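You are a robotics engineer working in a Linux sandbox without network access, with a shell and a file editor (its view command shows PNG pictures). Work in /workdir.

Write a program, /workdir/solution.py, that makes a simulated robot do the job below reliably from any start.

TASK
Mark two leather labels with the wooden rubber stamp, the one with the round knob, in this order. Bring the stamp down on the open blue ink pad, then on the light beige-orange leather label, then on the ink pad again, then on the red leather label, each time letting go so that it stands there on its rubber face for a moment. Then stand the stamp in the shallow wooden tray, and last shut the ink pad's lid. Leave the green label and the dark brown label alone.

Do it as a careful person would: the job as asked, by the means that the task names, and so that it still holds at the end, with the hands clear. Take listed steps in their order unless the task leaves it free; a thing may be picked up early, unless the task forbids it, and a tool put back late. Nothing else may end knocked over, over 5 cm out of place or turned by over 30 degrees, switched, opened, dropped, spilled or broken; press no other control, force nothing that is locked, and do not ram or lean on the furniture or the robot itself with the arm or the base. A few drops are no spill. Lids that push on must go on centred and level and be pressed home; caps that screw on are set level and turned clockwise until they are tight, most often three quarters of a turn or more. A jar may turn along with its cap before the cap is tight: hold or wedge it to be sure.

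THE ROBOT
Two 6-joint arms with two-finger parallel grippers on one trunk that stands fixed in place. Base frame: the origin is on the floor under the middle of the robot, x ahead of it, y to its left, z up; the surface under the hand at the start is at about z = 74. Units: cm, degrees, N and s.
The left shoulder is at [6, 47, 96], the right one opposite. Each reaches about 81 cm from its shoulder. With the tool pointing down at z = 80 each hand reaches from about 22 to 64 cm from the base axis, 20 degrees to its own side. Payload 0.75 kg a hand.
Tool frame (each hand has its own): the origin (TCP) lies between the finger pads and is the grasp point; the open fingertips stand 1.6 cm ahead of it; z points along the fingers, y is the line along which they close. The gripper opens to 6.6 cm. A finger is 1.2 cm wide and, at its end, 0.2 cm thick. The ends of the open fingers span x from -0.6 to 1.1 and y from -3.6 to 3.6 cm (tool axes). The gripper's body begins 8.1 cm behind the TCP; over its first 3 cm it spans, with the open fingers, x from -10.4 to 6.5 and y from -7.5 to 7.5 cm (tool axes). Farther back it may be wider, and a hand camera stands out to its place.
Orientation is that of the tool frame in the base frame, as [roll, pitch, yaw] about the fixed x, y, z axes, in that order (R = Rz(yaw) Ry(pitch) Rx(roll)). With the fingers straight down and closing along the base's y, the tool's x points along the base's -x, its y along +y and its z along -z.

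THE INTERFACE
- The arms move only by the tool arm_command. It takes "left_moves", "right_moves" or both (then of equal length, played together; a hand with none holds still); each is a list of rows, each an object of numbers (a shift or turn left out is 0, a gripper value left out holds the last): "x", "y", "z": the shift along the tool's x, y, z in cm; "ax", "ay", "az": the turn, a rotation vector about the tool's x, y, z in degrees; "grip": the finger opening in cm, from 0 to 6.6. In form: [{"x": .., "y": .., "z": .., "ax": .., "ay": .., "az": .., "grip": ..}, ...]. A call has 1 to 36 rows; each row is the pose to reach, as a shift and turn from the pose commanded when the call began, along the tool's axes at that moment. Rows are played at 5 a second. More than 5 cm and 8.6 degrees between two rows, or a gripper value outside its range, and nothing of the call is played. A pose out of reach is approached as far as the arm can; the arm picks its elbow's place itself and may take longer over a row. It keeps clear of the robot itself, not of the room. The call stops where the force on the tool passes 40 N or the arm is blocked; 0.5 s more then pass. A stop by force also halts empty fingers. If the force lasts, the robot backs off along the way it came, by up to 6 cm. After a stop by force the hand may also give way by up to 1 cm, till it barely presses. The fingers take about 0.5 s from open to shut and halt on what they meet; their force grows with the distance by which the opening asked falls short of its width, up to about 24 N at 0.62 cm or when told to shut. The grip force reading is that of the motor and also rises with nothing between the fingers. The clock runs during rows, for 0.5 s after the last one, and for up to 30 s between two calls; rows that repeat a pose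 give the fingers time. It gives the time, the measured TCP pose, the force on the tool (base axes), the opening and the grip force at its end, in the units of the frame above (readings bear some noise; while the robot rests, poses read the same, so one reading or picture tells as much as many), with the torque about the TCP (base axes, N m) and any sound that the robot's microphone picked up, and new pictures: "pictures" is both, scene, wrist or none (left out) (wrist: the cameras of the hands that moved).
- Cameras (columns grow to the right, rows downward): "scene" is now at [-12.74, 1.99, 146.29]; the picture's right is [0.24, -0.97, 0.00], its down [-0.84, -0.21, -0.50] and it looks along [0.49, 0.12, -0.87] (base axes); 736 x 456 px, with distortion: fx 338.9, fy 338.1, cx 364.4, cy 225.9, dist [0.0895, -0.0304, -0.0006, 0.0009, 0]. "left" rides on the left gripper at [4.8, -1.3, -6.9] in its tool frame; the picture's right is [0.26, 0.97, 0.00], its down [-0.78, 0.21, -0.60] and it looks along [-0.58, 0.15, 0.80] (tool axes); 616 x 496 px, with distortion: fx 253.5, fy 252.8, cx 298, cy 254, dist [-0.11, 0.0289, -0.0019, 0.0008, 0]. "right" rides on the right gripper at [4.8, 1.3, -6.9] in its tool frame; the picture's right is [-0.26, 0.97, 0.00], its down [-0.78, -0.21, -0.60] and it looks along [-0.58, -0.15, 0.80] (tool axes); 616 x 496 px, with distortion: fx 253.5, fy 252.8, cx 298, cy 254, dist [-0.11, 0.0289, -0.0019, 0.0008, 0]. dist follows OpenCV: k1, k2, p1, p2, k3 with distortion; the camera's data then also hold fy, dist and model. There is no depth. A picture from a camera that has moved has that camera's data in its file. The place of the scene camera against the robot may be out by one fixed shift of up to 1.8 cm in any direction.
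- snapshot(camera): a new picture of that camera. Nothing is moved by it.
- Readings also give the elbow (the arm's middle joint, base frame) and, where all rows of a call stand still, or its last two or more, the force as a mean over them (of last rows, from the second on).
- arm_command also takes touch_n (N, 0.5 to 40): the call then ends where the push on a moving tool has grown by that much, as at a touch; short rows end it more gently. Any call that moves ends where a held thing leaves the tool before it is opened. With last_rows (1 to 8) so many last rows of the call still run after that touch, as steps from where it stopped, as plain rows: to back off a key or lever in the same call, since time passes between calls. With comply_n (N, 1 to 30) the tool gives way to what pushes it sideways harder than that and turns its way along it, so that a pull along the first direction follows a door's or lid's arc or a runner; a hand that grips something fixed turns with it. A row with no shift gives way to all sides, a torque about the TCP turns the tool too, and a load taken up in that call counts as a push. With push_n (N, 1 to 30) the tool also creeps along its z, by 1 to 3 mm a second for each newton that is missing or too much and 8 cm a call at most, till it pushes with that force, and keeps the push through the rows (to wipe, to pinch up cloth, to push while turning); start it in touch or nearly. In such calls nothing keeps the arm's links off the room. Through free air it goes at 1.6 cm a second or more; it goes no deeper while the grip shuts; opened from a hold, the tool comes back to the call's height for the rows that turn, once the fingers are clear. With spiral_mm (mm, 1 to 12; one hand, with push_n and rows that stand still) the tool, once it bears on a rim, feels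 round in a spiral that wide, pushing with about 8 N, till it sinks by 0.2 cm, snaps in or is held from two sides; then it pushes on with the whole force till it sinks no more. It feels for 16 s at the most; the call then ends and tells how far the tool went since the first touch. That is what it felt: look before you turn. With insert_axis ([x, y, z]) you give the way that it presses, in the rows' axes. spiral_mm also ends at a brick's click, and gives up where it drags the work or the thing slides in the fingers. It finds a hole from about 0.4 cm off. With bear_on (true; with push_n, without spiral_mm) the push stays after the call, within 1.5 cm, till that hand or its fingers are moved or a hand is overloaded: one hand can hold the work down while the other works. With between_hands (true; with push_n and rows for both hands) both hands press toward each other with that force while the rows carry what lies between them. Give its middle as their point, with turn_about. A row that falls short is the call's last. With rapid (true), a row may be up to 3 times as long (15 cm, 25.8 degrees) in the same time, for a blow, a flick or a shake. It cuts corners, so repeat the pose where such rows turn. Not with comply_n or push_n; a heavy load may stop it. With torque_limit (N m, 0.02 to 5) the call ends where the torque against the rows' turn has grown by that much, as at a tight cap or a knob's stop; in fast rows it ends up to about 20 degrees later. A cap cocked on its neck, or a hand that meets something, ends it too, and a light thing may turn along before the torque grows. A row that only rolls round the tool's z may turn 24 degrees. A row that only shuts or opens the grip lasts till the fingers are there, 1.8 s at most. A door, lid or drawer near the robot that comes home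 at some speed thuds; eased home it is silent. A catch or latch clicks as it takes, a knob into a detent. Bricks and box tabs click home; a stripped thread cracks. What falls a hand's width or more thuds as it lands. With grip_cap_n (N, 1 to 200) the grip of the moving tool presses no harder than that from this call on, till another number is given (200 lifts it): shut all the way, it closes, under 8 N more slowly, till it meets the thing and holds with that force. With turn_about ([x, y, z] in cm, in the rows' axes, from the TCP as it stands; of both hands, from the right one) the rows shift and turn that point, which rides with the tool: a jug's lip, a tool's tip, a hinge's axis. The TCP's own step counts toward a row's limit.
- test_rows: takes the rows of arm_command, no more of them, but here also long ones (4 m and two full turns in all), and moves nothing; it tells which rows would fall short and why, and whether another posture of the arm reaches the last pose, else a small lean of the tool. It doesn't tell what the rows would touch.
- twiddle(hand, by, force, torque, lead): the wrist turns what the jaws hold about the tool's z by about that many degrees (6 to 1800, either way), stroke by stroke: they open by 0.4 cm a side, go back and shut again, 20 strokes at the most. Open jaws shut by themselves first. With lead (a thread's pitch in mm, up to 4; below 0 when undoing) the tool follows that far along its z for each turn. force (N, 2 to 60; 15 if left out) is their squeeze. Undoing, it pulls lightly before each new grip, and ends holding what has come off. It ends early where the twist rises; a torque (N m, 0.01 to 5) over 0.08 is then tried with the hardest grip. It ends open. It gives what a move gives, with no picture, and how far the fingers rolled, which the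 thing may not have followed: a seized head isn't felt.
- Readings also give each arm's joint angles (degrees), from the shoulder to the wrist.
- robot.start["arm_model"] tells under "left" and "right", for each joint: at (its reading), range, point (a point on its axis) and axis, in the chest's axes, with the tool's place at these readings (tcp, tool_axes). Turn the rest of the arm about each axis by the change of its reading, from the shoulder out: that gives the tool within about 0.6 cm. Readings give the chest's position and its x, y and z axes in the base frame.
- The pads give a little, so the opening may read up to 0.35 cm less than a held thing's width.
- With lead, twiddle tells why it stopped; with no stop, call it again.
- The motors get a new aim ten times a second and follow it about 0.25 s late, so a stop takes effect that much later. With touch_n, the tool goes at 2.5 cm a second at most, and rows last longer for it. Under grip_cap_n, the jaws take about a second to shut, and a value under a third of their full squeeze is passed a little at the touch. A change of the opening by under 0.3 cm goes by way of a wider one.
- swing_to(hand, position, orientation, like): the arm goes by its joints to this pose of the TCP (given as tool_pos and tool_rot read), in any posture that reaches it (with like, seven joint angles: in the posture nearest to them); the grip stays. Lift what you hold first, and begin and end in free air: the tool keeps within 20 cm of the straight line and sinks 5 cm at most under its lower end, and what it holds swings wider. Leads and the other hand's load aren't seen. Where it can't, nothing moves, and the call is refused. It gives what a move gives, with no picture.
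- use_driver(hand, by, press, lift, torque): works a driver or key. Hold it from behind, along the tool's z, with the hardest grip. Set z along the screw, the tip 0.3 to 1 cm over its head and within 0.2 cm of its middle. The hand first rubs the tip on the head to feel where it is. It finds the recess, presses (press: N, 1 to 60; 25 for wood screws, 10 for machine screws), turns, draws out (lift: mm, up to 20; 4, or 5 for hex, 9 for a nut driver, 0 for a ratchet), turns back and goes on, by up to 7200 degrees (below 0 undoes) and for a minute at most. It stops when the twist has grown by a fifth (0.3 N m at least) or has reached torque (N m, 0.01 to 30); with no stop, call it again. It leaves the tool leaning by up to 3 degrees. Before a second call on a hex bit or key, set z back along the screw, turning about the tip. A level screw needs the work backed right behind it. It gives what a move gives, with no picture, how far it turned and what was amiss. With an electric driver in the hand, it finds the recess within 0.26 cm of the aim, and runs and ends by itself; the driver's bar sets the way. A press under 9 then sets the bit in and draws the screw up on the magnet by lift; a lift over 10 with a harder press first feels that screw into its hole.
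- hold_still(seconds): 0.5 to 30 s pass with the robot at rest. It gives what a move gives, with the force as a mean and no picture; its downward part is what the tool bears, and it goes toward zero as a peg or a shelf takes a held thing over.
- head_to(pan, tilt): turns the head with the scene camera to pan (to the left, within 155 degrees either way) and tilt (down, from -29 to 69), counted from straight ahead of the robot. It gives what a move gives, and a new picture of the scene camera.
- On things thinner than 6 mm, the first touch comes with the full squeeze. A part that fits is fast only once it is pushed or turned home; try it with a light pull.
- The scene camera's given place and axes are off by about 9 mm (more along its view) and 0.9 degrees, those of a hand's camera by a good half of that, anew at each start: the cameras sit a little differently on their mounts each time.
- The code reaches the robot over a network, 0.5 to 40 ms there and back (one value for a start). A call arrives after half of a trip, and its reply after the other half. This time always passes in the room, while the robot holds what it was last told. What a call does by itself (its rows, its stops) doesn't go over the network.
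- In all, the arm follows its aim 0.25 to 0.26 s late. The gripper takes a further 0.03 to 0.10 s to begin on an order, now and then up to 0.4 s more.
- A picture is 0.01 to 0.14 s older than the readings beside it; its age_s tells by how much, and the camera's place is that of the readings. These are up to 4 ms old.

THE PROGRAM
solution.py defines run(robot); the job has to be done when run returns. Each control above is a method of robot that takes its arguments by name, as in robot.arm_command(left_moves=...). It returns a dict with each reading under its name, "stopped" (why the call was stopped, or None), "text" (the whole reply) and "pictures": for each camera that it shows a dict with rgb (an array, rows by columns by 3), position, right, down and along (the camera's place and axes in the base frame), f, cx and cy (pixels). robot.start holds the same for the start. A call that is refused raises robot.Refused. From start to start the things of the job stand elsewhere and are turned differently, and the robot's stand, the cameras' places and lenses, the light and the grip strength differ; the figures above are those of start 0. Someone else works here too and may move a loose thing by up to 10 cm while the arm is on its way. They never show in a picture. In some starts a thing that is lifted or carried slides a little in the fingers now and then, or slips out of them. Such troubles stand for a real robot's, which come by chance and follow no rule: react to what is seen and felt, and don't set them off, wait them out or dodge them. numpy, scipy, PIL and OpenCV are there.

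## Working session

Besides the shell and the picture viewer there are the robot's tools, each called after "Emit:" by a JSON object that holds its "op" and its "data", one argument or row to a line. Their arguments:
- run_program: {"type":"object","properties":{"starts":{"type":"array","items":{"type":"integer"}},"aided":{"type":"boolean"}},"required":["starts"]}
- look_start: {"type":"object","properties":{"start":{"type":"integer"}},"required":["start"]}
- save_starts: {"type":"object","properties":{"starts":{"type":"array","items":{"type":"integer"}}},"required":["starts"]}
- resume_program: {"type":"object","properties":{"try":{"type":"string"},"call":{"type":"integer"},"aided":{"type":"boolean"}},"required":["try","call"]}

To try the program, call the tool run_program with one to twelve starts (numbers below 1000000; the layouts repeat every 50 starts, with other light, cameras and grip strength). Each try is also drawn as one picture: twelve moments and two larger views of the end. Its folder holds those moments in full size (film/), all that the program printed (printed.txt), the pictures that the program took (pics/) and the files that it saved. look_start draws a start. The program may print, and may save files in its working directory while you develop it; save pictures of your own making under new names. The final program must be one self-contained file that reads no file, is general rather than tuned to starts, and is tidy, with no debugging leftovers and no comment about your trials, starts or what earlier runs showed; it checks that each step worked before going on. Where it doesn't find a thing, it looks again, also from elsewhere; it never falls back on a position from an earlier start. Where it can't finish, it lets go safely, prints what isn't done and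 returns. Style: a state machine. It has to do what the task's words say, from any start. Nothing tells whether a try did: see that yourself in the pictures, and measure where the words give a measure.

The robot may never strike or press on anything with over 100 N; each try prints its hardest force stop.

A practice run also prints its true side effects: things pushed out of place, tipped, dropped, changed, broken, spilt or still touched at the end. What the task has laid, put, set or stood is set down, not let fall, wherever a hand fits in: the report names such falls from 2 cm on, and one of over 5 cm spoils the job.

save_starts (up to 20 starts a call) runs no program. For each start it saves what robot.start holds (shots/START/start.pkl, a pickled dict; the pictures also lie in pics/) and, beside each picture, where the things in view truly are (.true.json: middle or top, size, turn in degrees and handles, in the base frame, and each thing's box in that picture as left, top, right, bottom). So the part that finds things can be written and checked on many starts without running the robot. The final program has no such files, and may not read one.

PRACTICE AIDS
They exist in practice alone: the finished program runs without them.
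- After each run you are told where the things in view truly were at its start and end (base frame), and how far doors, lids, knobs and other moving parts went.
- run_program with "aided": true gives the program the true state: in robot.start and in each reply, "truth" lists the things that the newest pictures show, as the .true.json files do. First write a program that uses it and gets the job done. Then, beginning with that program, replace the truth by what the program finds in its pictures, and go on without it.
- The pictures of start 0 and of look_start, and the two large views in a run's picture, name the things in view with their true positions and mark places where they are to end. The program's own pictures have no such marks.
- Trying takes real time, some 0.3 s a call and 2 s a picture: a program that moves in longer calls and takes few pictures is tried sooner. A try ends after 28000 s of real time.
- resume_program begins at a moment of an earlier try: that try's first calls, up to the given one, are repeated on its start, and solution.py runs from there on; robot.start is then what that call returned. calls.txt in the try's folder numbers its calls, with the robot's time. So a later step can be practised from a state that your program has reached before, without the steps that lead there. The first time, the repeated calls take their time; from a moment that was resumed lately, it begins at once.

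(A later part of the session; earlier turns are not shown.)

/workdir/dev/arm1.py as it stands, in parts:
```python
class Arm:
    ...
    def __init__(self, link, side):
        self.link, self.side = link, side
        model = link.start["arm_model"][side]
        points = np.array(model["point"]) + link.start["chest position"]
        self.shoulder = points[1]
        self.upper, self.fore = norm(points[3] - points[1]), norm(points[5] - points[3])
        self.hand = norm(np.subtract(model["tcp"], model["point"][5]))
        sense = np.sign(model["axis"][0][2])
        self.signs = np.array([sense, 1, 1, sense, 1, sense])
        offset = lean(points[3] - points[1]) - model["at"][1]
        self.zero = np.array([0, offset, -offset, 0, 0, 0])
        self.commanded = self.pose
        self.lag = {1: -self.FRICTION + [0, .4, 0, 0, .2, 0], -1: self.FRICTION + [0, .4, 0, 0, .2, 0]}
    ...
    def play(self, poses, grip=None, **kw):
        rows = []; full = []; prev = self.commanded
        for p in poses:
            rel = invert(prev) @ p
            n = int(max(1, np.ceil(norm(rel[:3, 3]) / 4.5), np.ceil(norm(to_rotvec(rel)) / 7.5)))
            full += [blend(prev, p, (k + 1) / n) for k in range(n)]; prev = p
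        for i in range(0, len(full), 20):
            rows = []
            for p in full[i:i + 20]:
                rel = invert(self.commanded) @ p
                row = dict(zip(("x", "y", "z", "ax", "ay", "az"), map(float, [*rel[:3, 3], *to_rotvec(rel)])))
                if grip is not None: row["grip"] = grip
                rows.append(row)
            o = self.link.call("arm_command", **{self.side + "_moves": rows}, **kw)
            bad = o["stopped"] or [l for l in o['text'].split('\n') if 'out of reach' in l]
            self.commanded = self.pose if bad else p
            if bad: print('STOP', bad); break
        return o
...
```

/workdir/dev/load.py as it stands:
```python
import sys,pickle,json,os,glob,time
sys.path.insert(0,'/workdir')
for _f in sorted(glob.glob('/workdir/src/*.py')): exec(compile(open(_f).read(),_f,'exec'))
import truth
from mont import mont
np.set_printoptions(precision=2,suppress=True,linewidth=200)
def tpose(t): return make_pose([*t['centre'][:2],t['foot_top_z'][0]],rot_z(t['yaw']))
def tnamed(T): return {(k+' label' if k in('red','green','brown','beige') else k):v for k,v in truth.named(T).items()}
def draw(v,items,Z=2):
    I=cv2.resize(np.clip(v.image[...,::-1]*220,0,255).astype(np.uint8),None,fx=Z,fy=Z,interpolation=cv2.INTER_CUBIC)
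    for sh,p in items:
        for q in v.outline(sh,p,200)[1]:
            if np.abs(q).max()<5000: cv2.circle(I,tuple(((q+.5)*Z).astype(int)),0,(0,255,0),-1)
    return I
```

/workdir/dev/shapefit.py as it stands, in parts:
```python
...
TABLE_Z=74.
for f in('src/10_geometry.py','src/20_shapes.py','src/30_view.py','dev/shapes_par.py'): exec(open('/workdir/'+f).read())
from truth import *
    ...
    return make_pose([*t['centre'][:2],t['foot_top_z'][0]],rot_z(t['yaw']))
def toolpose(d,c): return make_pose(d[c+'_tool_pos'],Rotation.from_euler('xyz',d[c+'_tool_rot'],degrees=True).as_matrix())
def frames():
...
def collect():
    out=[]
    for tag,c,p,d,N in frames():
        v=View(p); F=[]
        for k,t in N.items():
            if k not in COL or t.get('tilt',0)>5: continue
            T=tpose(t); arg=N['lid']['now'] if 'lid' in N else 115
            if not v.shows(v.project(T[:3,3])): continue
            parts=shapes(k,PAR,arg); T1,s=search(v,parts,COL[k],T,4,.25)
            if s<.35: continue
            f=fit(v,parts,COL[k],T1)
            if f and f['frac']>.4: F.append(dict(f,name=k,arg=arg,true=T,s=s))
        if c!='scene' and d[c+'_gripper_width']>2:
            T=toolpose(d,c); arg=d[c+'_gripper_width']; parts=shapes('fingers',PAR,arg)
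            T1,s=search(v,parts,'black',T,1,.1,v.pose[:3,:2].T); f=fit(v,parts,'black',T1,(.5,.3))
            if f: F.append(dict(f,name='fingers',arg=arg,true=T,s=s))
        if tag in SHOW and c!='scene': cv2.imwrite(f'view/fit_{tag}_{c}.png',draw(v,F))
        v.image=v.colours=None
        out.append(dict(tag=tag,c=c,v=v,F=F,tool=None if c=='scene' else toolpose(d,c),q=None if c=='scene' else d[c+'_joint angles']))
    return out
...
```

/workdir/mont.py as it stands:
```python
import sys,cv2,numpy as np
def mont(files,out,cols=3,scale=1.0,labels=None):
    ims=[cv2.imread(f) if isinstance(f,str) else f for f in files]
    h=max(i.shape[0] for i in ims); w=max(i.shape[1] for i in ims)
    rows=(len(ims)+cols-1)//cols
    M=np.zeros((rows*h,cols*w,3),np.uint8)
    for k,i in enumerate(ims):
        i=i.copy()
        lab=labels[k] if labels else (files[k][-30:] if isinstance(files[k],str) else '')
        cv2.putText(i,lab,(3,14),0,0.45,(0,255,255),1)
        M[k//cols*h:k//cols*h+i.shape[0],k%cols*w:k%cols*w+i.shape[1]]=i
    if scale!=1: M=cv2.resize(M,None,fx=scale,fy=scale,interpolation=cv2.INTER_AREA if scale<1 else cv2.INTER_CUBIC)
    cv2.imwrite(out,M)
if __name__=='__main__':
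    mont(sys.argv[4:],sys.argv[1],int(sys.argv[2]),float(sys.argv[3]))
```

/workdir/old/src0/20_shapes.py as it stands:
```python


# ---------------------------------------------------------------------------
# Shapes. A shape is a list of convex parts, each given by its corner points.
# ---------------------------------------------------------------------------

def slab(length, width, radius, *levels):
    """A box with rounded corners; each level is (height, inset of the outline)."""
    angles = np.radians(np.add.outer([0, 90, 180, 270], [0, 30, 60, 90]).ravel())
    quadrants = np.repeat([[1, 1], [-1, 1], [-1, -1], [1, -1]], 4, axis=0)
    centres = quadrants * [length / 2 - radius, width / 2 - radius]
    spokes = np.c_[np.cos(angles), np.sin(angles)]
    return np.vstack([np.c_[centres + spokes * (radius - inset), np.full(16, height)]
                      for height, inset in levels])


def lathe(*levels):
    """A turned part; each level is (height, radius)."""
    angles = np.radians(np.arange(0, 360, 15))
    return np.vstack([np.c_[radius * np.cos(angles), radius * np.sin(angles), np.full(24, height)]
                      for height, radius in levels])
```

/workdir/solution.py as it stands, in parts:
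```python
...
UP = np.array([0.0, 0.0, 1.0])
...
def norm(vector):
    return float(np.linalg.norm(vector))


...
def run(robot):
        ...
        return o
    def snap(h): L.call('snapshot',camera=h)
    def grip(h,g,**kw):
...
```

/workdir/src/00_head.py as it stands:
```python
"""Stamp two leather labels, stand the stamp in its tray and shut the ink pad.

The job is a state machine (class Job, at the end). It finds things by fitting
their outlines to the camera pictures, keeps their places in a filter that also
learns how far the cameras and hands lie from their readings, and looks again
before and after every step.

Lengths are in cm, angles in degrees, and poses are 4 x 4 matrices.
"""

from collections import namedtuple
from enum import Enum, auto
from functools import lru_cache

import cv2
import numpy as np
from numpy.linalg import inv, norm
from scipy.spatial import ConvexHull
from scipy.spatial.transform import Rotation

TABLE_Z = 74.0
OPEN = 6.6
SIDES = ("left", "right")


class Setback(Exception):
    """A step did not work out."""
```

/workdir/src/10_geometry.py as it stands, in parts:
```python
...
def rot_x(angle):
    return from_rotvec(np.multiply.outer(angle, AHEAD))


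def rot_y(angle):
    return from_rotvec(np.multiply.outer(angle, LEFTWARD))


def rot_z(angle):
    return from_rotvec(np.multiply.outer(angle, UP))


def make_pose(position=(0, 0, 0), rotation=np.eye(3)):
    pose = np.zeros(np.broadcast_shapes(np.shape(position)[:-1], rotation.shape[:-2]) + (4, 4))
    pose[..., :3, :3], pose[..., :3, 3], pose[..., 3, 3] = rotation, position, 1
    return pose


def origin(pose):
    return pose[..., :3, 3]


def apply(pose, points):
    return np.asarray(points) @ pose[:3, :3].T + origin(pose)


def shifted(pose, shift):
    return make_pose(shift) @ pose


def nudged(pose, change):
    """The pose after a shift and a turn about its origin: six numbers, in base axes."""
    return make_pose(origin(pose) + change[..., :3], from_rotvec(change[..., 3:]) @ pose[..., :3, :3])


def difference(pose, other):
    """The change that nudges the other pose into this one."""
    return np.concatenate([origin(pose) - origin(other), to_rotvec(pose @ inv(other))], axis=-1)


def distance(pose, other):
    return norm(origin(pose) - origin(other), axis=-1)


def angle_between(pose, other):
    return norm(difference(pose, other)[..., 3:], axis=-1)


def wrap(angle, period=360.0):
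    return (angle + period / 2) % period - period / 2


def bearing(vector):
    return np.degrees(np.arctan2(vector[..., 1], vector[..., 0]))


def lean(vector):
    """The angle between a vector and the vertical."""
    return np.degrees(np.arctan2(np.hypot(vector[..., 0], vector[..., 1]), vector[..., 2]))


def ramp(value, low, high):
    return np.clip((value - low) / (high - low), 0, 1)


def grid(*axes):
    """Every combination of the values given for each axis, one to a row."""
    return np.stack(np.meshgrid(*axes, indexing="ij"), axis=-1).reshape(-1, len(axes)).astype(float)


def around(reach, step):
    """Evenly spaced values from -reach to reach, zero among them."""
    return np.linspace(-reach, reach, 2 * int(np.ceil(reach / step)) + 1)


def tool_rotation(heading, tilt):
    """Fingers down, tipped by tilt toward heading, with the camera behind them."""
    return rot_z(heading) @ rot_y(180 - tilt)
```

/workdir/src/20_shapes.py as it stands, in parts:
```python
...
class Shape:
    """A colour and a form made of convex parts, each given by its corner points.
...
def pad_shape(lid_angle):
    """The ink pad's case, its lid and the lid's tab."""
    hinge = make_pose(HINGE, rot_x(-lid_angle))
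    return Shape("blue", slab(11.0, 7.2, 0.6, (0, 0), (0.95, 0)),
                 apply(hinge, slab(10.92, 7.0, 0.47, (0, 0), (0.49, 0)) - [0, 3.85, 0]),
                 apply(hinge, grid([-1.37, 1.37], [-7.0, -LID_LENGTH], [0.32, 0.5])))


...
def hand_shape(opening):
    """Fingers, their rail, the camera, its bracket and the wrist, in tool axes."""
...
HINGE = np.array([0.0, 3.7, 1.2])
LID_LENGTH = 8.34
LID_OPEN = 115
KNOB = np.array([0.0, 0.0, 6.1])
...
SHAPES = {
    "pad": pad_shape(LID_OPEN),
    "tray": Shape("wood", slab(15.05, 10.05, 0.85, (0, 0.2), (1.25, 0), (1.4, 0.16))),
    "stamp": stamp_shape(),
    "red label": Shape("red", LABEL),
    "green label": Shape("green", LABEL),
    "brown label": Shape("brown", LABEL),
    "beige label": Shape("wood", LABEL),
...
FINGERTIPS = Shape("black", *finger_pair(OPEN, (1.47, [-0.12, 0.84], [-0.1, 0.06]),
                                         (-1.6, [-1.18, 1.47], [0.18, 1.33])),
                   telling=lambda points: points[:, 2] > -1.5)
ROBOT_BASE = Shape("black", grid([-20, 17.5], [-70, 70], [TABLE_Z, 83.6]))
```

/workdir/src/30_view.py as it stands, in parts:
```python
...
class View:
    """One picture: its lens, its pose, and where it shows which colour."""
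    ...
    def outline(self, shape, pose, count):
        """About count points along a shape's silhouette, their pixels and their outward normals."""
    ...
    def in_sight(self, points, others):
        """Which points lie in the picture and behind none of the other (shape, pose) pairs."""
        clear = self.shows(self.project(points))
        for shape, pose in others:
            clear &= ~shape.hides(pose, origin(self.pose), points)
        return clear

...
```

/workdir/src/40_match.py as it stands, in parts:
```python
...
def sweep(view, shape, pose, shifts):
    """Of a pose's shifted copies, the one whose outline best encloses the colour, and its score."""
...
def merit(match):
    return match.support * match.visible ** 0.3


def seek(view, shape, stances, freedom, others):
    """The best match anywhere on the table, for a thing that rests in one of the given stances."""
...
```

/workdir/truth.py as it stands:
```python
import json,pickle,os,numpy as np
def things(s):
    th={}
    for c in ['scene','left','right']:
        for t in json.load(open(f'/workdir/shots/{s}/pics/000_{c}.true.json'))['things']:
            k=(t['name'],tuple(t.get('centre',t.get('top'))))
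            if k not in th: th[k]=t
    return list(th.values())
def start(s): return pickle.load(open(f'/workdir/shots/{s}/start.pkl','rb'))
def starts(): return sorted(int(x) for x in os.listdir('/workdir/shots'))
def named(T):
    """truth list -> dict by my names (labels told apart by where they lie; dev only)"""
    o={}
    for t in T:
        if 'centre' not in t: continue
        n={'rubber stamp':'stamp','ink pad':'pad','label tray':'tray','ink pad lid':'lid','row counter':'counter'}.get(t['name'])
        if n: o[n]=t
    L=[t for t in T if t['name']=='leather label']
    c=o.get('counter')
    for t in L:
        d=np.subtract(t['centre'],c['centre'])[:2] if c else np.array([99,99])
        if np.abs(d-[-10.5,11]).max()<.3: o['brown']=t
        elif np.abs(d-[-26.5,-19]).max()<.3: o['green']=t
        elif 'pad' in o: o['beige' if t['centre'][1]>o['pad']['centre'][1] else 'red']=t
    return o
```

```bash
cd /workdir && cat > src/50_arm.py <<'E'
# ---------------------------------------------------------------------------
# The arms
# ---------------------------------------------------------------------------

class Link:
    """The robot's controls and its newest readings."""

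    def __init__(self, robot):
        self.robot, self.readings = robot, robot.start

    def call(self, control, **arguments):
        try:
            reply = getattr(self.robot, control)(**arguments)
        except self.robot.Refused as refusal:
            raise Setback(f"{control} was refused: {refusal}") from refusal
        self.readings = {**self.readings, **reply}
        return reply


def overreach(joints):
    """By how much postures lie beyond the range in which the arm works well."""
    _, rise, bend, roll, pitch, spin = np.moveaxis(joints, -1, 0)
    return np.max([rise - 72, 22 - bend, bend - 155, np.abs(roll) - 78, np.abs(roll) - 2.5 * np.abs(pitch),
                   12 - np.abs(pitch), np.abs(pitch - 10) - 105, np.abs(spin) - 160], axis=0)


def strain(joints, slack=0.0):
    """A cost that grows as postures get awkward, and is infinite for those out of range."""
    _, _, bend, roll, pitch, spin = np.moveaxis(joints, -1, 0)
    cost = (2 * ramp(bend, 55, 15) ** 2 + 1.5 * ramp(np.abs(pitch), 35, 5) ** 2
            + (roll / 60) ** 2 + (spin / 110) ** 2)
    excess = overreach(joints)
    return np.where(excess > slack, np.inf, cost + np.maximum(excess, 0))


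class Arm:
    """One arm. Its poses are the true ones, as far as the cameras have shown its errors."""

    FRICTION = np.array([0.18, 1.05, 0.48, 0.08, 0.3, 0.15])
    SAG = np.array([0.0, 0.4, 0.0, 0.0, 0.2, 0.0])
    ROWS_A_CALL = 22

    def __init__(self, link, side):
        self.link, self.side = link, side
        self.outward = 1 if side == "left" else -1
        model = link.readings["arm_model"][side]
        points = np.add(model["point"], link.readings["chest position"])
        self.shoulder = points[1]
        self.lengths = [norm(points[3] - points[1]), norm(points[5] - points[3]),
                        norm(np.subtract(model["tcp"], model["point"][5]))]
        sense = np.sign(model["axis"][0][2])
        self.senses = np.array([sense, 1, 1, sense, 1, sense])
        self.zeros = (lean(points[3] - points[1]) - model["at"][1]) * np.array([0, 1, -1, 0, 0, 0])
        self.lag_rising, self.lag_falling = self.SAG - self.FRICTION, self.SAG + self.FRICTION
        self.error = np.zeros(6)
        self.commanded = self.reading

    @property
    def reading(self):
        rotation = Rotation.from_euler("xyz", self.link.readings[self.side + "_tool_rot"], degrees=True)
        return make_pose(self.link.readings[self.side + "_tool_pos"], rotation.as_matrix())

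    @property
    def pose(self):
        return self.corrected(self.reading, self.error)

    @property
    def opening(self):
        return self.link.readings[self.side + "_gripper_width"]

    @property
    def shape(self):
        return hand_shape(round(self.opening, 1))

    @property
    def joints(self):
        """The joint angles, made finer by the reading of the tool's position."""
        joints = np.delete(self.link.readings[self.side + "_joint angles"], 2) * self.senses + self.zeros
        gains = self._jacobian(joints)[:3]
        miss = origin(self.reading) - origin(self._chain(joints))
        return joints + gains.T @ np.linalg.solve(gains @ gains.T + 0.01 * np.eye(3), miss)

    def corrected(self, reading, error):
        """A read pose plus an error, which is given in axes that swivel with the arm."""
        axes = rot_z(bearing(origin(reading) - self.shoulder))
        return nudged(reading, np.concatenate([axes @ error[:3], axes @ error[3:]], axis=-1))

    def _chain(self, joints):
        swivel, rise, bend, roll, pitch, spin = np.moveaxis(joints, -1, 0)
        upper = rot_z(swivel) @ rot_y(rise)
        fore = upper @ rot_y(bend)
        tool = fore @ rot_z(roll) @ rot_y(pitch) @ rot_z(spin)
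        reach = sum(link[..., 2] * length for link, length in zip((upper, fore, tool), self.lengths))
        return make_pose(self.shoulder + reach, tool)

    def _jacobian(self, joints):
        return difference(self._chain(joints + 0.01 * np.eye(6)), self._chain(joints)).T / 0.01

    def forward(self, joints):
        return self.corrected(self._chain(joints), self.error)

    def solve(self, poses):
        """Joint angles for tool poses; where one is too far, those of the stretched arm."""
        poses = self.corrected(poses, -self.error)
        upper, fore, hand = self.lengths
        wrist = origin(poses) - hand * poses[..., :3, 2] - self.shoulder
        span = np.clip(norm(wrist, axis=-1), 5, upper + fore - 0.01)
        bend = np.degrees(np.arccos((span ** 2 - upper ** 2 - fore ** 2) / (2 * upper * fore)))
        rise = lean(wrist) - np.degrees(np.arccos((span ** 2 + upper ** 2 - fore ** 2) / (2 * upper * span)))
        rest = rot_y(-rise - bend) @ rot_z(-bearing(wrist)) @ poses[..., :3, :3]
        roll = wrap(bearing(rest[..., 2]), 180)
        rest = rot_z(-roll) @ rest
        pitch = bearing(rest[..., [2, 0], 2])
        spin = bearing((rot_y(-pitch) @ rest)[..., 0])
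        return np.stack([bearing(wrist), rise, bend, roll, pitch, spin], axis=-1)

    def solve_near(self, pose, joints):
        """Joint angles for a pose, found from nearby ones without swinging the forearm round."""
        pose, first = self.corrected(pose, -self.error), joints
        weights = np.repeat([0.05, 1.0], 3) ** -2.0
        damping = np.array([100, 100, 100, 12, 100, 100]) ** -2.0
        for _ in range(10):
            jacobian = self._jacobian(joints)
            pull = jacobian.T @ (weights * difference(pose, self._chain(joints))) - damping * (joints - first)
            step = np.linalg.solve(jacobian.T * weights @ jacobian + np.diag(damping), pull)
            joints = joints + step / max(1, np.abs(step).max() / 15)
            joints[2] = max(joints[2], 8)
        return joints

    def between(self, first, last, stride):
        """Postures on the straight way between two, for rows of at most stride."""
        travel = distance(self._chain(first), self._chain(last)) / stride
        rows = int(np.ceil(max(1, travel, np.abs(last - first).max() / (2 + 2 * stride))))
        return list(np.linspace(first, last, rows + 1)[1:])

    def _play(self, poses, **grip):
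        steps = []
        for before, pose in zip([self.commanded, *poses], poses):
            change = difference(pose, before)
            count = int(max(norm(change[:3]) / 4.6, norm(change[3:]) / 7.5)) + 1
            steps += [nudged(before, change * (k + 1) / count) for k in range(count)]
        for first in range(0, len(steps), self.ROWS_A_CALL):
            batch = np.array(steps[first:first + self.ROWS_A_CALL])
            rows = [dict(zip(("x", "y", "z", "ax", "ay", "az"), row), **grip)
                    for row in difference(inv(self.commanded) @ batch, np.eye(4)).tolist()]
            reply = self.link.call("arm_command", **{self.side + "_moves": rows})
            if reply["stopped"] or "out of reach" in reply["text"]:
                self.commanded = self.reading
                raise Setback(f"the {self.side} arm stopped: {reply['stopped'] or 'out of reach'}")
            self.commanded = batch[-1]

    def _aim(self, joints, ways):
        """The pose to command so that joints which move these ways come to rest at the angles."""
        return self._chain(joints - (self.lag_rising * (1 + ways) + self.lag_falling * (1 - ways)) / 2)

    def follow(self, path, in_touch=False):
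        """Go through postures, leading the joints by their lag, which is learnt in free air."""
        ways = np.clip(np.diff([self.joints, *path], axis=0) / 0.05, -1, 1)
        self._play(self._aim(np.array(path), ways))
        if not in_touch:
            miss = np.clip(self.joints - path[-1], -0.6, 0.6) * (np.abs(ways[-1]) == 1)
            self.lag_rising = self.lag_rising + miss * (0.5 + 0.25 * ways[-1])
            self.lag_falling = self.lag_falling + miss * (0.5 - 0.25 * ways[-1])

    def glide(self, pose, stride=1.0, in_touch=False):
        """Go a short way."""
        joints = self.joints
        self.follow(self.between(joints, self.solve_near(pose, joints), stride), in_touch)

    def settle(self, pose):
        """Go a short way, and make up for what is missing."""
        for _ in range(3):
            self.glide(pose)
            if distance(self.pose, pose) < 0.2:
                break

    def relax(self):
        """Stop pushing, and stay put."""
        self._play([self._aim(self.joints, 0)])

    def grip(self, opening):
        self.relax()
        self._play([self.commanded] * 3, grip=opening)

    def lower(self, pose, most=1.6):
        """Go down to a pose and on, till something bears the hand."""
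        self.glide(shifted(pose, 0.25 * UP), stride=0.4, in_touch=True)
        for depth in np.arange(0.1, most, 0.3):
            before = origin(self.pose)[2]
            aim = shifted(pose, -depth * UP)
            self.glide(aim, in_touch=True)
            height = origin(self.pose)[2]
            if before - height < 0.12 and height - origin(aim)[2] > 0.25:
                return
        raise Setback("nothing bore the stamp where it should have")


E
cat > src/60_world.py <<'E'
# ---------------------------------------------------------------------------
# Where things are
# ---------------------------------------------------------------------------

CAMERAS = ("scene", *SIDES)
LANDMARKS = tuple(name for name in SHAPES if name != "stamp")
BYSTANDERS = ("green label", "brown label")


class Filter:
    """A Kalman filter over named blocks of numbers."""

    GATE = 30.0

    def __init__(self, sizes):
        ends = np.cumsum(list(sizes.values()))
        self.index = {name: np.arange(end - size, end) for (name, size), end in zip(sizes.items(), ends)}
        self.state, self.covariance = np.zeros(ends[-1]), np.eye(ends[-1])

    def value(self, name):
        return self.state[self.index[name]]

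    def spread(self, name):
        return np.sqrt(np.diag(self.covariance)[self.index[name]])

    def reset(self, name, value, spread):
        index = self.index[name]
        self.state[index] = value
        self.covariance[index] = self.covariance[:, index] = 0
        self.loosen(name, spread)

    def loosen(self, name, spread):
        self.covariance[self.index[name], self.index[name]] += np.square(spread)

    def update(self, names, miss, noise):
        """Take in a measurement, given as its miss for the named values, unless it is too surprising."""
        index = np.concatenate([self.index[name] for name in names])
        state = self.state
        for _ in range(3):
            error = miss(state[index])
            slope = np.array([error - miss(state[index] + step) for step in 1e-3 * np.eye(len(index))]).T / 1e-3
            surprise = error + slope @ (state - self.state)[index]
            expected = slope @ self.covariance[np.ix_(index, index)] @ slope.T + noise
            gain = self.covariance[:, index] @ slope.T @ inv(expected)
            state = self.state + gain @ surprise
        if surprise @ inv(expected) @ surprise > self.GATE:
            return False
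        self.state, self.covariance = state, self.covariance - gain @ expected @ gain.T
        return True


def stances(period, rest=np.eye(4)):
    """A way of resting on the table, turned to every side."""
    return make_pose(TABLE_Z * UP, rot_z(np.arange(0, period, 15))) @ rest


class World:
    """The things' poses and the cameras' errors, kept up to date from pictures."""

    FIT_NOISE = np.diag(np.repeat([0.08, 0.7], 3) ** 2)
    STAMP_RESTS = ((180, np.eye(4)), (360, make_pose([0, 3.9, 1.57], rot_x(90))),
                   (360, make_pose([-3.8, 0, 3.4], rot_y(107))))

    def __init__(self, link, arms):
        self.link, self.arms = link, arms
        self.filter = Filter({**dict.fromkeys(CAMERAS, 6), **dict.fromkeys(LANDMARKS, 3)})
        for camera in CAMERAS:
            self.filter.reset(camera, 0, np.repeat([1.3, 1.0] if camera == "scene" else [0.5, 3.0], 3))
        self.known = set()
        self.lid_angle = LID_OPEN
        self.holder = None
        self.stamp = None  # its pose: in the holder's tool axes if there is a holder, else in base axes
        self.mount_errors, self.last_places, self.views = {}, {}, {}

    def shape(self, name):
        return pad_shape(self.lid_angle) if name == "pad" else SHAPES[name]

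    def pose(self, name):
        if name == "stamp":
            return self.holder.pose @ self.stamp if self.holder else self.stamp
        return self._on_table(self.filter.value(name))

    def things(self, *but):
        return [(self.shape(name), self.pose(name)) for name in SHAPES if name in self.known and name not in but]

    def hand_stamp_to(self, holder):
        pose = self.pose("stamp")
        self.holder, self.stamp = holder, inv(holder.pose) @ pose if holder else pose

    def look(self, camera, wanted=()):
        """Take a picture, follow the known things in it, seek lost and wanted ones, and name those seen."""
        view = self.views[camera] = View(self.link.call("snapshot", camera=camera)["pictures"][camera])
        place = self._place_camera(camera, view)
        seen, lost = set(), set(wanted)
        for name in (*LANDMARKS, "stamp"):
            if name in self.known and self._may_judge(camera, name):
                match = self._track(camera, name, self.shape(name))
                if match.visible > 0.3 and match.support > 0.6:
                    self._accept(camera, place, name, match)
                    seen.add(name)
                elif match.visible > 0.7 and name not in BYSTANDERS:
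                    lost.add(name)
        for name in SHAPES:
            if name in lost - seen and self._may_judge(camera, name):
                match = self._seek(camera, name)
                if match.visible > 0.45 and merit(match) > (0.62 if name == "pad" else 0.74):
                    self.known.discard(name)
                    self._accept(camera, place, name, match)
                    seen.add(name)
        for arm in self.arms.values():
            arm.error = self.filter.value(arm.side)
        return seen

    def measure_lid(self, camera):
        """Find the lid's angle in a new picture, and tell whether that worked."""
        self.look(camera)
        merits = {angle: merit(self._track(camera, "pad", pad_shape(angle)))
                  for angle in (0, 7, 15, *range(25, LID_OPEN + 1, 10))}
        best = max(merits, key=merits.get)
        if merits[best] > 0.6:
            self.lid_angle = best
        return merits[best] > 0.6

    @staticmethod
    def _on_table(place):
        return make_pose([place[0], place[1], TABLE_Z], rot_z(place[2]))

    def _may_judge(self, camera, name):
        return name != "stamp" or self.holder is None or self.holder.side == camera

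    def _place_camera(self, camera, view):
        """Correct a view's pose, and return how that pose depends on the camera's error."""
        given, arm = view.pose, self.arms.get(camera)
        before = self.last_places.get(camera, given)
        self.last_places[camera] = given
        travel = min(distance(given, before) + 0.3 * angle_between(given, before), 40)
        self.filter.loosen(camera, np.repeat([0.008, 0.02], 3) * (3 + travel))
        if arm and camera not in self.mount_errors and arm.opening > OPEN - 0.1:
            self._measure_mount(arm, view)
        reading = arm.reading if arm else given
        mount = shifted(inv(reading) @ given, self.mount_errors.get(camera, np.zeros(3)))

        def place(error):
            return (arm.corrected(reading, error) if arm else nudged(reading, error)) @ mount

        view.pose = place(self.filter.value(camera))
        return place

    def _measure_mount(self, arm, view):
        """The fingertips show how far a hand's camera sits from its given place."""
        shifts = grid(around(1.0, 0.1), around(1.0, 0.1), [0]) @ view.pose[:3, :3].T
        _, start = sweep(view, FINGERTIPS, arm.reading, shifts)
        match = fit(view, FINGERTIPS, start, np.repeat([0.8, 0.2], 3))
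        if match.visible > 0.6 and match.support > 0.7:
            self.mount_errors[arm.side] = -origin(inv(arm.reading) @ match.pose)

    def _freedom(self, camera, shift, tilt, turn):
        return np.hypot(1.5 * self.filter.spread(camera), [2.0, 2.0, shift, tilt, tilt, turn])

    def _track(self, camera, name, shape):
        view, pose = self.views[camera], self.pose(name)
        if name == "stamp" and self.holder:
            self.holder.error = self.filter.value(camera)
            pose = self.pose(name)
        others = self.things(name)
        points = view.outline(shape, pose, 60)[0]
        if not len(points) or view.in_sight(apply(pose, points), others).mean() < 0.3:
            return Match(pose, None, 0.0, 0.0)
        spread = self.filter.spread(camera)
        reach = min(1.0 + norm(spread[:3]) + 1.5 * np.radians(norm(spread[3:])) * distance(pose, view.pose), 7.0)
        across = around(reach, 0.7 * shape.grain)
        score, start = sweep(view, shape, pose, grid(across, across, [0]) @ view.pose[:3, :3].T)
        freedom = self._freedom(camera, 1.5, 5.0, 8.0)
        return max((fit(view, shape, first, freedom, others) for first in (pose, start)), key=merit)

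    def _seek(self, camera, name):
        view, shape, others = self.views[camera], self.shape(name), self.things(name)
        if name != "stamp":
            period = 360 if name == "pad" else 180
            return seek(view, shape, stances(period), self._freedom(camera, 0.3, 0.5, 15), others)
        freedom = self._freedom(camera, 1.0, 1.0 if camera == "scene" else 8.0, 15)
        if self.holder:
            tool = self.holder.pose
            shifts = grid(around(2.0, 0.3), [0], around(2.0, 0.3)) @ tool[:3, :3].T
            swings = tool @ make_pose(rotation=rot_y(around(60, 10))) @ self.stamp
            swept = sorted((sweep(view, shape, pose, shifts) for pose in swings), key=lambda pair: -pair[0])
            return max((fit(view, shape, pose, freedom, others) for _, pose in swept[:4]), key=merit)
        return max((seek(view, shape, stances(*rest), freedom, others) for rest in self.STAMP_RESTS), key=merit)

    def _accept(self, camera, place, name, match):
        view = self.views[camera]
        if name == "stamp":
            self.stamp = inv(self.holder.pose) @ match.pose if self.holder else match.pose
        else:
            def miss(values):
                return difference(match.pose, view.pose @ inv(place(values[:6])) @ self._on_table(values[6:]))

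            sighting = (camera, name), miss, 9 * match.covariance + self.FIT_NOISE
            if name not in self.known or not self.filter.update(*sighting):
                self.filter.reset(name, [*origin(match.pose)[:2], bearing(match.pose[:, 0])], [5, 5, 20])
                self.filter.update(*sighting)
            view.pose = place(self.filter.value(camera))
        self.known.add(name)


E
cat > src/70_plan.py <<'E'
# ---------------------------------------------------------------------------
# Planning
# ---------------------------------------------------------------------------

# seat: where the stamp's foot belongs; play: how far from there it may go; room: the area that the
# foot must keep to; skew: the angle from which it looks askew; near: how close counts as on it.
Station = namedtuple("Station", "seat play room skew near")
ON_LABEL = Station([0, 0, 0.33], (0, 0), (9.0, 9.0), 7, 0.9)
STATIONS = {
    "pad": Station([0, -0.1, 1.3], (1.0, 0), (4.6, 3.6), 20, 2.0),
    "tray": Station([0, 0, 0.45], (2.6, 1.8), (6.0, 3.5), 70, 3.8),
    "beige label": ON_LABEL,
    "red label": ON_LABEL,
}
AJAR = 5.0
HOVER = 3.0
TILTS = (0, 10, 20, 30, 38, 45, 52, 58)
DIRECTIONS = tool_rotation(*grid(range(0, 360, 6), range(0, 181, 6)).T)[:, :, 2].T.astype(np.float32)


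def extents(things, sense=1):
    """How far each convex part of (shape, pose) pairs extends in every direction."""
    return np.array([(sense * apply(pose, part).astype(np.float32) @ DIRECTIONS).max(axis=0)
                     for shape, pose in things for part in shape.parts])


def gap(things, obstacles):
    """The least distance between things and obstacles, which are given by their extents."""
    return -float((extents(things, -1)[:, None] + obstacles).min(axis=2).max())


def crowding(clearance):
    return np.inf if clearance < 0.5 else 3 * ramp(clearance, 2.0, 0.5) ** 2


def backed_off(tool):
    return shifted(tool, 1.5 * UP - 5.0 * tool[..., :3, 2])


def cheapest(costs, surcharge):
    """The index with the least cost plus surcharge, which is slow to work out, and that sum."""
    best, least = None, np.inf
    for flat in np.argsort(costs, axis=None):
        index = np.unravel_index(flat, costs.shape)
        if costs[index] >= least - 0.1:
            break
        total = costs[index] + surcharge(*index)
        if total < least:
            best, least = index, total
    return best, least


class Planner:
    """Chooses one arm's postures and routes among the things as they now stand."""

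    def __init__(self, world, arm):
        self.world, self.arm = world, arm
        self.fixtures = extents([(ROBOT_BASE, np.eye(4))] + [
            (world.shape(name), world.pose(name)) for name in ("pad", "tray") if name in world.known])
        self._crowdings = {}

    def _crowding(self, tool, stamp):
        """The cost of a hand's nearness to things as it takes or leaves the stamp."""
        key = (tool.round(2) + 0.0).tobytes()
        if key not in self._crowdings:
            hand = hand_shape(AJAR)
            floor = min(apply(tool, part)[:, 2].min() for part in hand.parts[2:]) - TABLE_Z - 1.0
            self._crowdings[key] = crowding(min(floor, gap([(hand, tool), (hand, backed_off(tool))], self.fixtures)))
        if np.isinf(self._crowdings[key]):
            return np.inf
        return self._crowdings[key] + min(crowding(gap([(SHAPES["stamp"], shifted(stamp, HOVER * UP))],
                                                       self.fixtures)), 10)

    def seats(self, name):
        """Poses for the stamp in a station's axes, and what speaks against each."""
        station = STATIONS[name]
        options = grid(around(station.play[0], 1.3), around(station.play[1], 1.0), range(0, 360, 5))
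        spans = np.abs(rot_z(options[:, 2])[:, :2, :2]) @ [3.1, 1.6]
        options = options[np.all(np.abs(options[:, :2]) + spans <= station.room, axis=1)]
        askew = np.abs(wrap(options[:, 2], 180)) / station.skew
        costs = np.minimum(askew, askew ** 2) + (norm(options[:, :2], axis=1) / 1.4) ** 2
        return make_pose(options * [1, 1, 0] + station.seat, rot_z(options[:, 2])), costs

    def grasps(self):
        """Poses for the tool in the stamp's axes, and what speaks against each."""
        stamp = self.world.pose("stamp")
        if lean(stamp[:3, 2]) < 30:
            headings, tilts = grid(range(0, 360, 5), TILTS).T
            return make_pose(KNOB, tool_rotation(headings, tilts)), ((tilts - 8) / 35) ** 2
        headings, tilts = grid(bearing(stamp[2, :3]) + np.array([0, 180]), around(60, 5)).T
        grasps = make_pose(KNOB, tool_rotation(headings, tilts)) @ make_pose([0, 0, -0.4])
        return grasps, np.where(lean(-(stamp @ grasps)[:, :3, 2]) < 60, (tilts / 60) ** 2, np.inf)

    def transfer(self, name):
        """The best grasp for taking the stamp to a station, and its cost."""
        stamp = self.world.pose("stamp")
        grasps, grasp_costs = self.grasps()
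        grasp_costs = grasp_costs + strain(self.arm.solve(stamp @ grasps))
        grasp_costs += [self._crowding(stamp @ grasp, stamp) if np.isfinite(cost) else 0
                        for grasp, cost in zip(grasps, grasp_costs)]
        grasps, grasp_costs = grasps[np.isfinite(grasp_costs)], grasp_costs[np.isfinite(grasp_costs)]
        if not len(grasps):
            return None, np.inf
        seats, seat_costs = self.seats(name)
        seats = self.world.pose(name) @ seats
        tools = seats[:, None] @ grasps
        costs = seat_costs[:, None] + grasp_costs + strain(self.arm.solve(tools))
        best, cost = cheapest(costs, lambda seat, grasp: self._crowding(tools[seat, grasp], seats[seat]))
        return best and grasps[best[1]], cost

    def placement(self, name):
        """The best seat on a station for the stamp as it is now held, in the station's axes."""
        seats, costs = self.seats(name)
        stamps = self.world.pose(name) @ seats
        tools = stamps @ inv(self.world.stamp)
        best, _ = cheapest(costs + strain(self.arm.solve(tools), slack=7),
                           lambda index: self._crowding(tools[index], stamps[index]))
        return best and seats[best]

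    def load(self, tool):
        """The hand and what it holds, with the tool at a pose."""
        held = [(SHAPES["stamp"], tool @ self.world.stamp)] if self.world.holder is self.arm else []
        return [(self.arm.shape, tool), *held]

    def lookout(self, name, tool):
        """A tool pose near the given one from which neither hand nor stamp hides a thing."""
        view = copy(self.world.views[self.arm.side])
        shifts = grid(around(9, 3), around(9, 3), [HOVER + 1, HOVER + 4, HOVER + 8])
        tools = shifted(tool, shifts)
        costs = (0.15 * norm(shifts, axis=1) + 0.08 * distance(tools, self.arm.pose)
                 + 0.3 * strain(self.arm.solve(tools), slack=7))
        shape, pose = self.world.shape(name), self.world.pose(name)

        def surcharge(index):
            view.pose = tools[index] @ self.world.mounts[self.arm.side]
            load = self.load(tools[index])
            points = apply(pose, view.outline(shape, pose, 60)[0])
            hidden = 1 - view.in_sight(points, load + self.world.things(name, "stamp")).mean()
            return (8 if STATIONS[name] is ON_LABEL else 3) * hidden + crowding(gap(load, self.fixtures) - 0.7)

        best, _ = cheapest(costs, surcharge)
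        return tools[best] if best else shifted(tool, HOVER * UP)

    def route(self, goal):
        """Postures that lead to the goal's, on the lowest way that is clear."""
        arm, world = self.arm, self.world
        others = [(other.shape, other.pose) for other in world.arms.values() if other is not arm]
        if world.holder is not arm and "stamp" in world.known:
            others.append((SHAPES["stamp"], world.pose("stamp")))
        obstacles = np.vstack([self.fixtures, extents([(CLUTTER, np.eye(4)), *others])])
        ends = np.array([arm.joints, goal])
        tools = arm.forward(ends)
        end_gaps = np.array([gap(self.load(tool), obstacles) for tool in tools])
        routes = []
        for level in origin(tools)[:, 2].max() + np.array([-np.inf, 0, 2.5, 5, 7.5, 10, 13, 17]):
            raised = [arm.solve_near(shifted(tool, (level - origin(tool)[2]) * UP), joints)
                      for tool, joints in zip(tools, ends) if level > origin(tool)[2] + 0.5]
            stops = [ends[0], *raised, goal]
            path = [joints for leg in zip(stops, stops[1:]) for joints in arm.between(*leg, 2.2)]
            spare = min(gap(self.load(tool), obstacles) - min(2.0, *(end_gaps - 0.4 + 0.1 * distance(tools, tool)))
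                        for tool in arm.forward(np.array(path)))
            if spare >= 0:
                return path
            routes.append((spare, path))
        spare, path = max(routes, key=lambda route: route[0])
        if spare < -1.0:
            raise Setback(f"the {arm.side} arm has no clear way")
        return path

    def lid_stroke(self):
        """Tool poses that push the lid over along its arc with shut fingers, and their cost."""
        world = self.world
        angles = np.arange(world.lid_angle + 22, 25 if world.lid_angle > 50 else -6, -5.5)
        spokes = rot_x(-angles) @ -LEFTWARD
        slopes = rot_x(-np.minimum(angles, 90))
        arc = HINGE + LID_LENGTH * spokes + slopes @ [0, 2.1, 1.0]
        places, headings, tilts = grid([0, -3.5, 3.5], range(0, 360, 10), TILTS[:6]).T
        tips = make_pose(arc + places[:, None, None] * AHEAD, tool_rotation(headings, tilts)[:, None])
        strokes = world.pose("pad") @ tips @ make_pose([-0.3, 0, -1.5])
        costs = strain(self.arm.solve(strokes)).max(axis=1) + (tilts / 25) ** 2 + np.abs(places)
        hand, rest = hand_shape(0.0), extents([(ROBOT_BASE, np.eye(4)), *world.things("pad")])

        def surcharge(index):
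            stroke = strokes[index]
            return (crowding(gap([(hand, stroke[0]), (hand, shifted(stroke[0], HOVER * UP))], self.fixtures))
                    + crowding(gap([(hand, tool) for tool in stroke[::4]], rest)))

        best, cost = cheapest(costs, surcharge)
        return best and strokes[best], cost


E
cat > src/80_job.py <<'E'
# ---------------------------------------------------------------------------
# The job
# ---------------------------------------------------------------------------

STEPS = ("pad", "beige label", "pad", "red label", "tray")


class State(Enum):
    PREPARE = auto()
    SURVEY = auto()
    APPROACH = auto()
    GRASP = auto()
    CARRY = auto()
    SET_DOWN = auto()
    LET_STAND = auto()
    SHUT_LID = auto()
    CHECK_END = auto()
    RECOVER = auto()
    GIVE_UP = auto()
    DONE = auto()


class Job:
    """The state machine. Each state has a method of its name, which returns the next state."""

    MOST_SETBACKS = 14
    MOST_STATES = 160

    def __init__(self, robot):
        self.link = Link(robot)
        self.arms = {side: Arm(self.link, side) for side in SIDES}
        self.world = World(self.link, self.arms)
        self.step = 0
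        self.arm = self.arms["right"]
        self.grasp_pose = self.seat = None

    def run(self):
        state, setbacks = State.PREPARE, 0
        for count in itertools.count():
            try:
                state = getattr(self, state.name.lower())()
            except Setback as setback:
                print(f"{state.name}: {setback}")
                state, setbacks = State.RECOVER, setbacks + 1
            if state is State.DONE:
                return
            if setbacks > self.MOST_SETBACKS or count > self.MOST_STATES:
                state = State.GIVE_UP

    # States

    def prepare(self):
        """Look over the table with all cameras, and take the hands aside."""
        self.link.call("head_to", pan=3, tilt=50)
        for arm in self.arms.values():
            if arm.opening < OPEN - 0.1:
                arm.grip(OPEN)
        for camera in CAMERAS:
            self.world.look(camera, set(SHAPES) - self.world.known)
        self._park(*self.arms.values())
        self.world.look("scene", set(SHAPES) - self.world.known)
        return State.SURVEY

    def survey(self):
        """Find what is needed and not known, from one viewpoint after another."""
        needed = {"pad", "stamp", *STEPS[self.step:]}
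        viewpoints = self._viewpoints()
        while missing := needed - self.world.known:
            camera = next(viewpoints, None)
            if camera is None:
                print("Not found:", ", ".join(sorted(missing)))
                return State.GIVE_UP
            self.world.look(camera, missing)
        if self.step == len(STEPS):
            return State.SHUT_LID
        return State.CARRY if self.world.holder else State.APPROACH

    def approach(self):
        """Choose hand and grasp for the next step, and bring the hand before the knob."""
        world, station = self.world, STEPS[self.step]
        self.arm, self.grasp_pose = self._best_arm(lambda planner: planner.transfer(station))
        if self.grasp_pose is None:
            raise Setback(f"no hand can take the stamp to the {station}")
        self._clear_the_way(AJAR)
        planned = world.pose("stamp")
        self._travel(self.arm, backed_off(planned @ self.grasp_pose))
        if not self._sees("stamp"):
            return State.SURVEY
        return State.APPROACH if has_moved(planned, world.pose("stamp")) else State.GRASP

    def grasp(self):
        """Centre the fingers on the knob, shut them, and lift."""
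        world, arm = self.world, self.arm
        for _ in range(3):
            planned = world.pose("stamp")
            arm.settle(planned @ self.grasp_pose)
            if not self._sees("stamp") or has_moved(planned, world.pose("stamp")):
                raise Setback("the knob is not between the fingers")
            if distance(arm.pose, world.pose("stamp") @ self.grasp_pose) < 0.3:
                break
        arm.grip(0.0)
        if not 2.2 < arm.opening < 3.5:
            raise Setback("the fingers missed the knob")
        world.hand_stamp_to(arm)
        arm.glide(shifted(arm.pose, (HOVER + 0.5) * UP))
        self._check_hold()
        return State.CARRY

    def carry(self):
        """Take the stamp close to its station, and look at both."""
        world, arm, station = self.world, self.arm, STEPS[self.step]
        planned = self._choose_seat()
        self._travel(arm, Planner(world, arm).lookout(station, planned))
        if station not in self._check_hold(station):
            world.known.discard(station)
            return State.SURVEY
        return State.CARRY if has_moved(planned, self._seated_tool()) else State.SET_DOWN

    def set_down(self):
        """Hold the stamp level over its seat, and lower it till it bears."""
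        arm = self.arm
        planned = self._choose_seat()
        self._travel(arm, shifted(planned, HOVER * UP))
        arm.settle(shifted(planned, 1.2 * UP))
        for _ in range(3):
            self._check_hold()
            planned, earlier = self._seated_tool(), planned
            if has_moved(planned, earlier):
                arm.glide(shifted(arm.pose, HOVER * UP))
                return State.CARRY
            arm.settle(shifted(planned, 0.8 * UP))
            if distance(planned, earlier) < 0.4:
                break
        arm.lower(planned)
        arm.relax()
        self._check_hold()
        if not self._stamp_on(STEPS[self.step], 0.7):
            raise Setback("the stamp came down off its seat")
        return State.LET_STAND

    def let_stand(self):
        """Let go, draw back, and see that the stamp stands where it should."""
        arm, station = self.arm, STEPS[self.step]
        self._let_go(arm)
        self.link.call("hold_still", seconds=1.0)
        if not self._sees("stamp") or not self._stamp_on(station):
            raise Setback(f"the stamp does not stand on the {station}")
        print(f"The stamp stood on the {station}.")
        self.step += 1
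        return State.SURVEY

    def shut_lid(self):
        """Push the lid over from behind."""
        world = self.world
        self.arm, stroke = self._best_arm(Planner.lid_stroke)
        if stroke is None:
            raise Setback("no hand can get behind the lid")
        arm, planned = self.arm, world.pose("pad")
        self._clear_the_way(AJAR)
        self._travel(arm, shifted(stroke[len(stroke) // 2], 7 * UP))
        if not self._sees("pad") or has_moved(planned, world.pose("pad")):
            return State.SURVEY
        stroke = world.pose("pad") @ inv(planned) @ stroke
        arm.grip(0.0)
        self._travel(arm, shifted(stroke[0], 6 * UP))
        arm.settle(stroke[0])
        path = itertools.accumulate(stroke[1:], lambda joints, tool: arm.solve_near(tool, joints), initial=arm.joints)
        arm.follow(list(path)[1:], in_touch=True)
        world.lid_angle = 0
        arm.glide(shifted(backed_off(arm.pose), 4 * UP), stride=2.0)
        arm.grip(AJAR)
        return State.CHECK_END

    def check_end(self):
        """See that the lid is shut and the stamp still in the tray, with the hands clear."""
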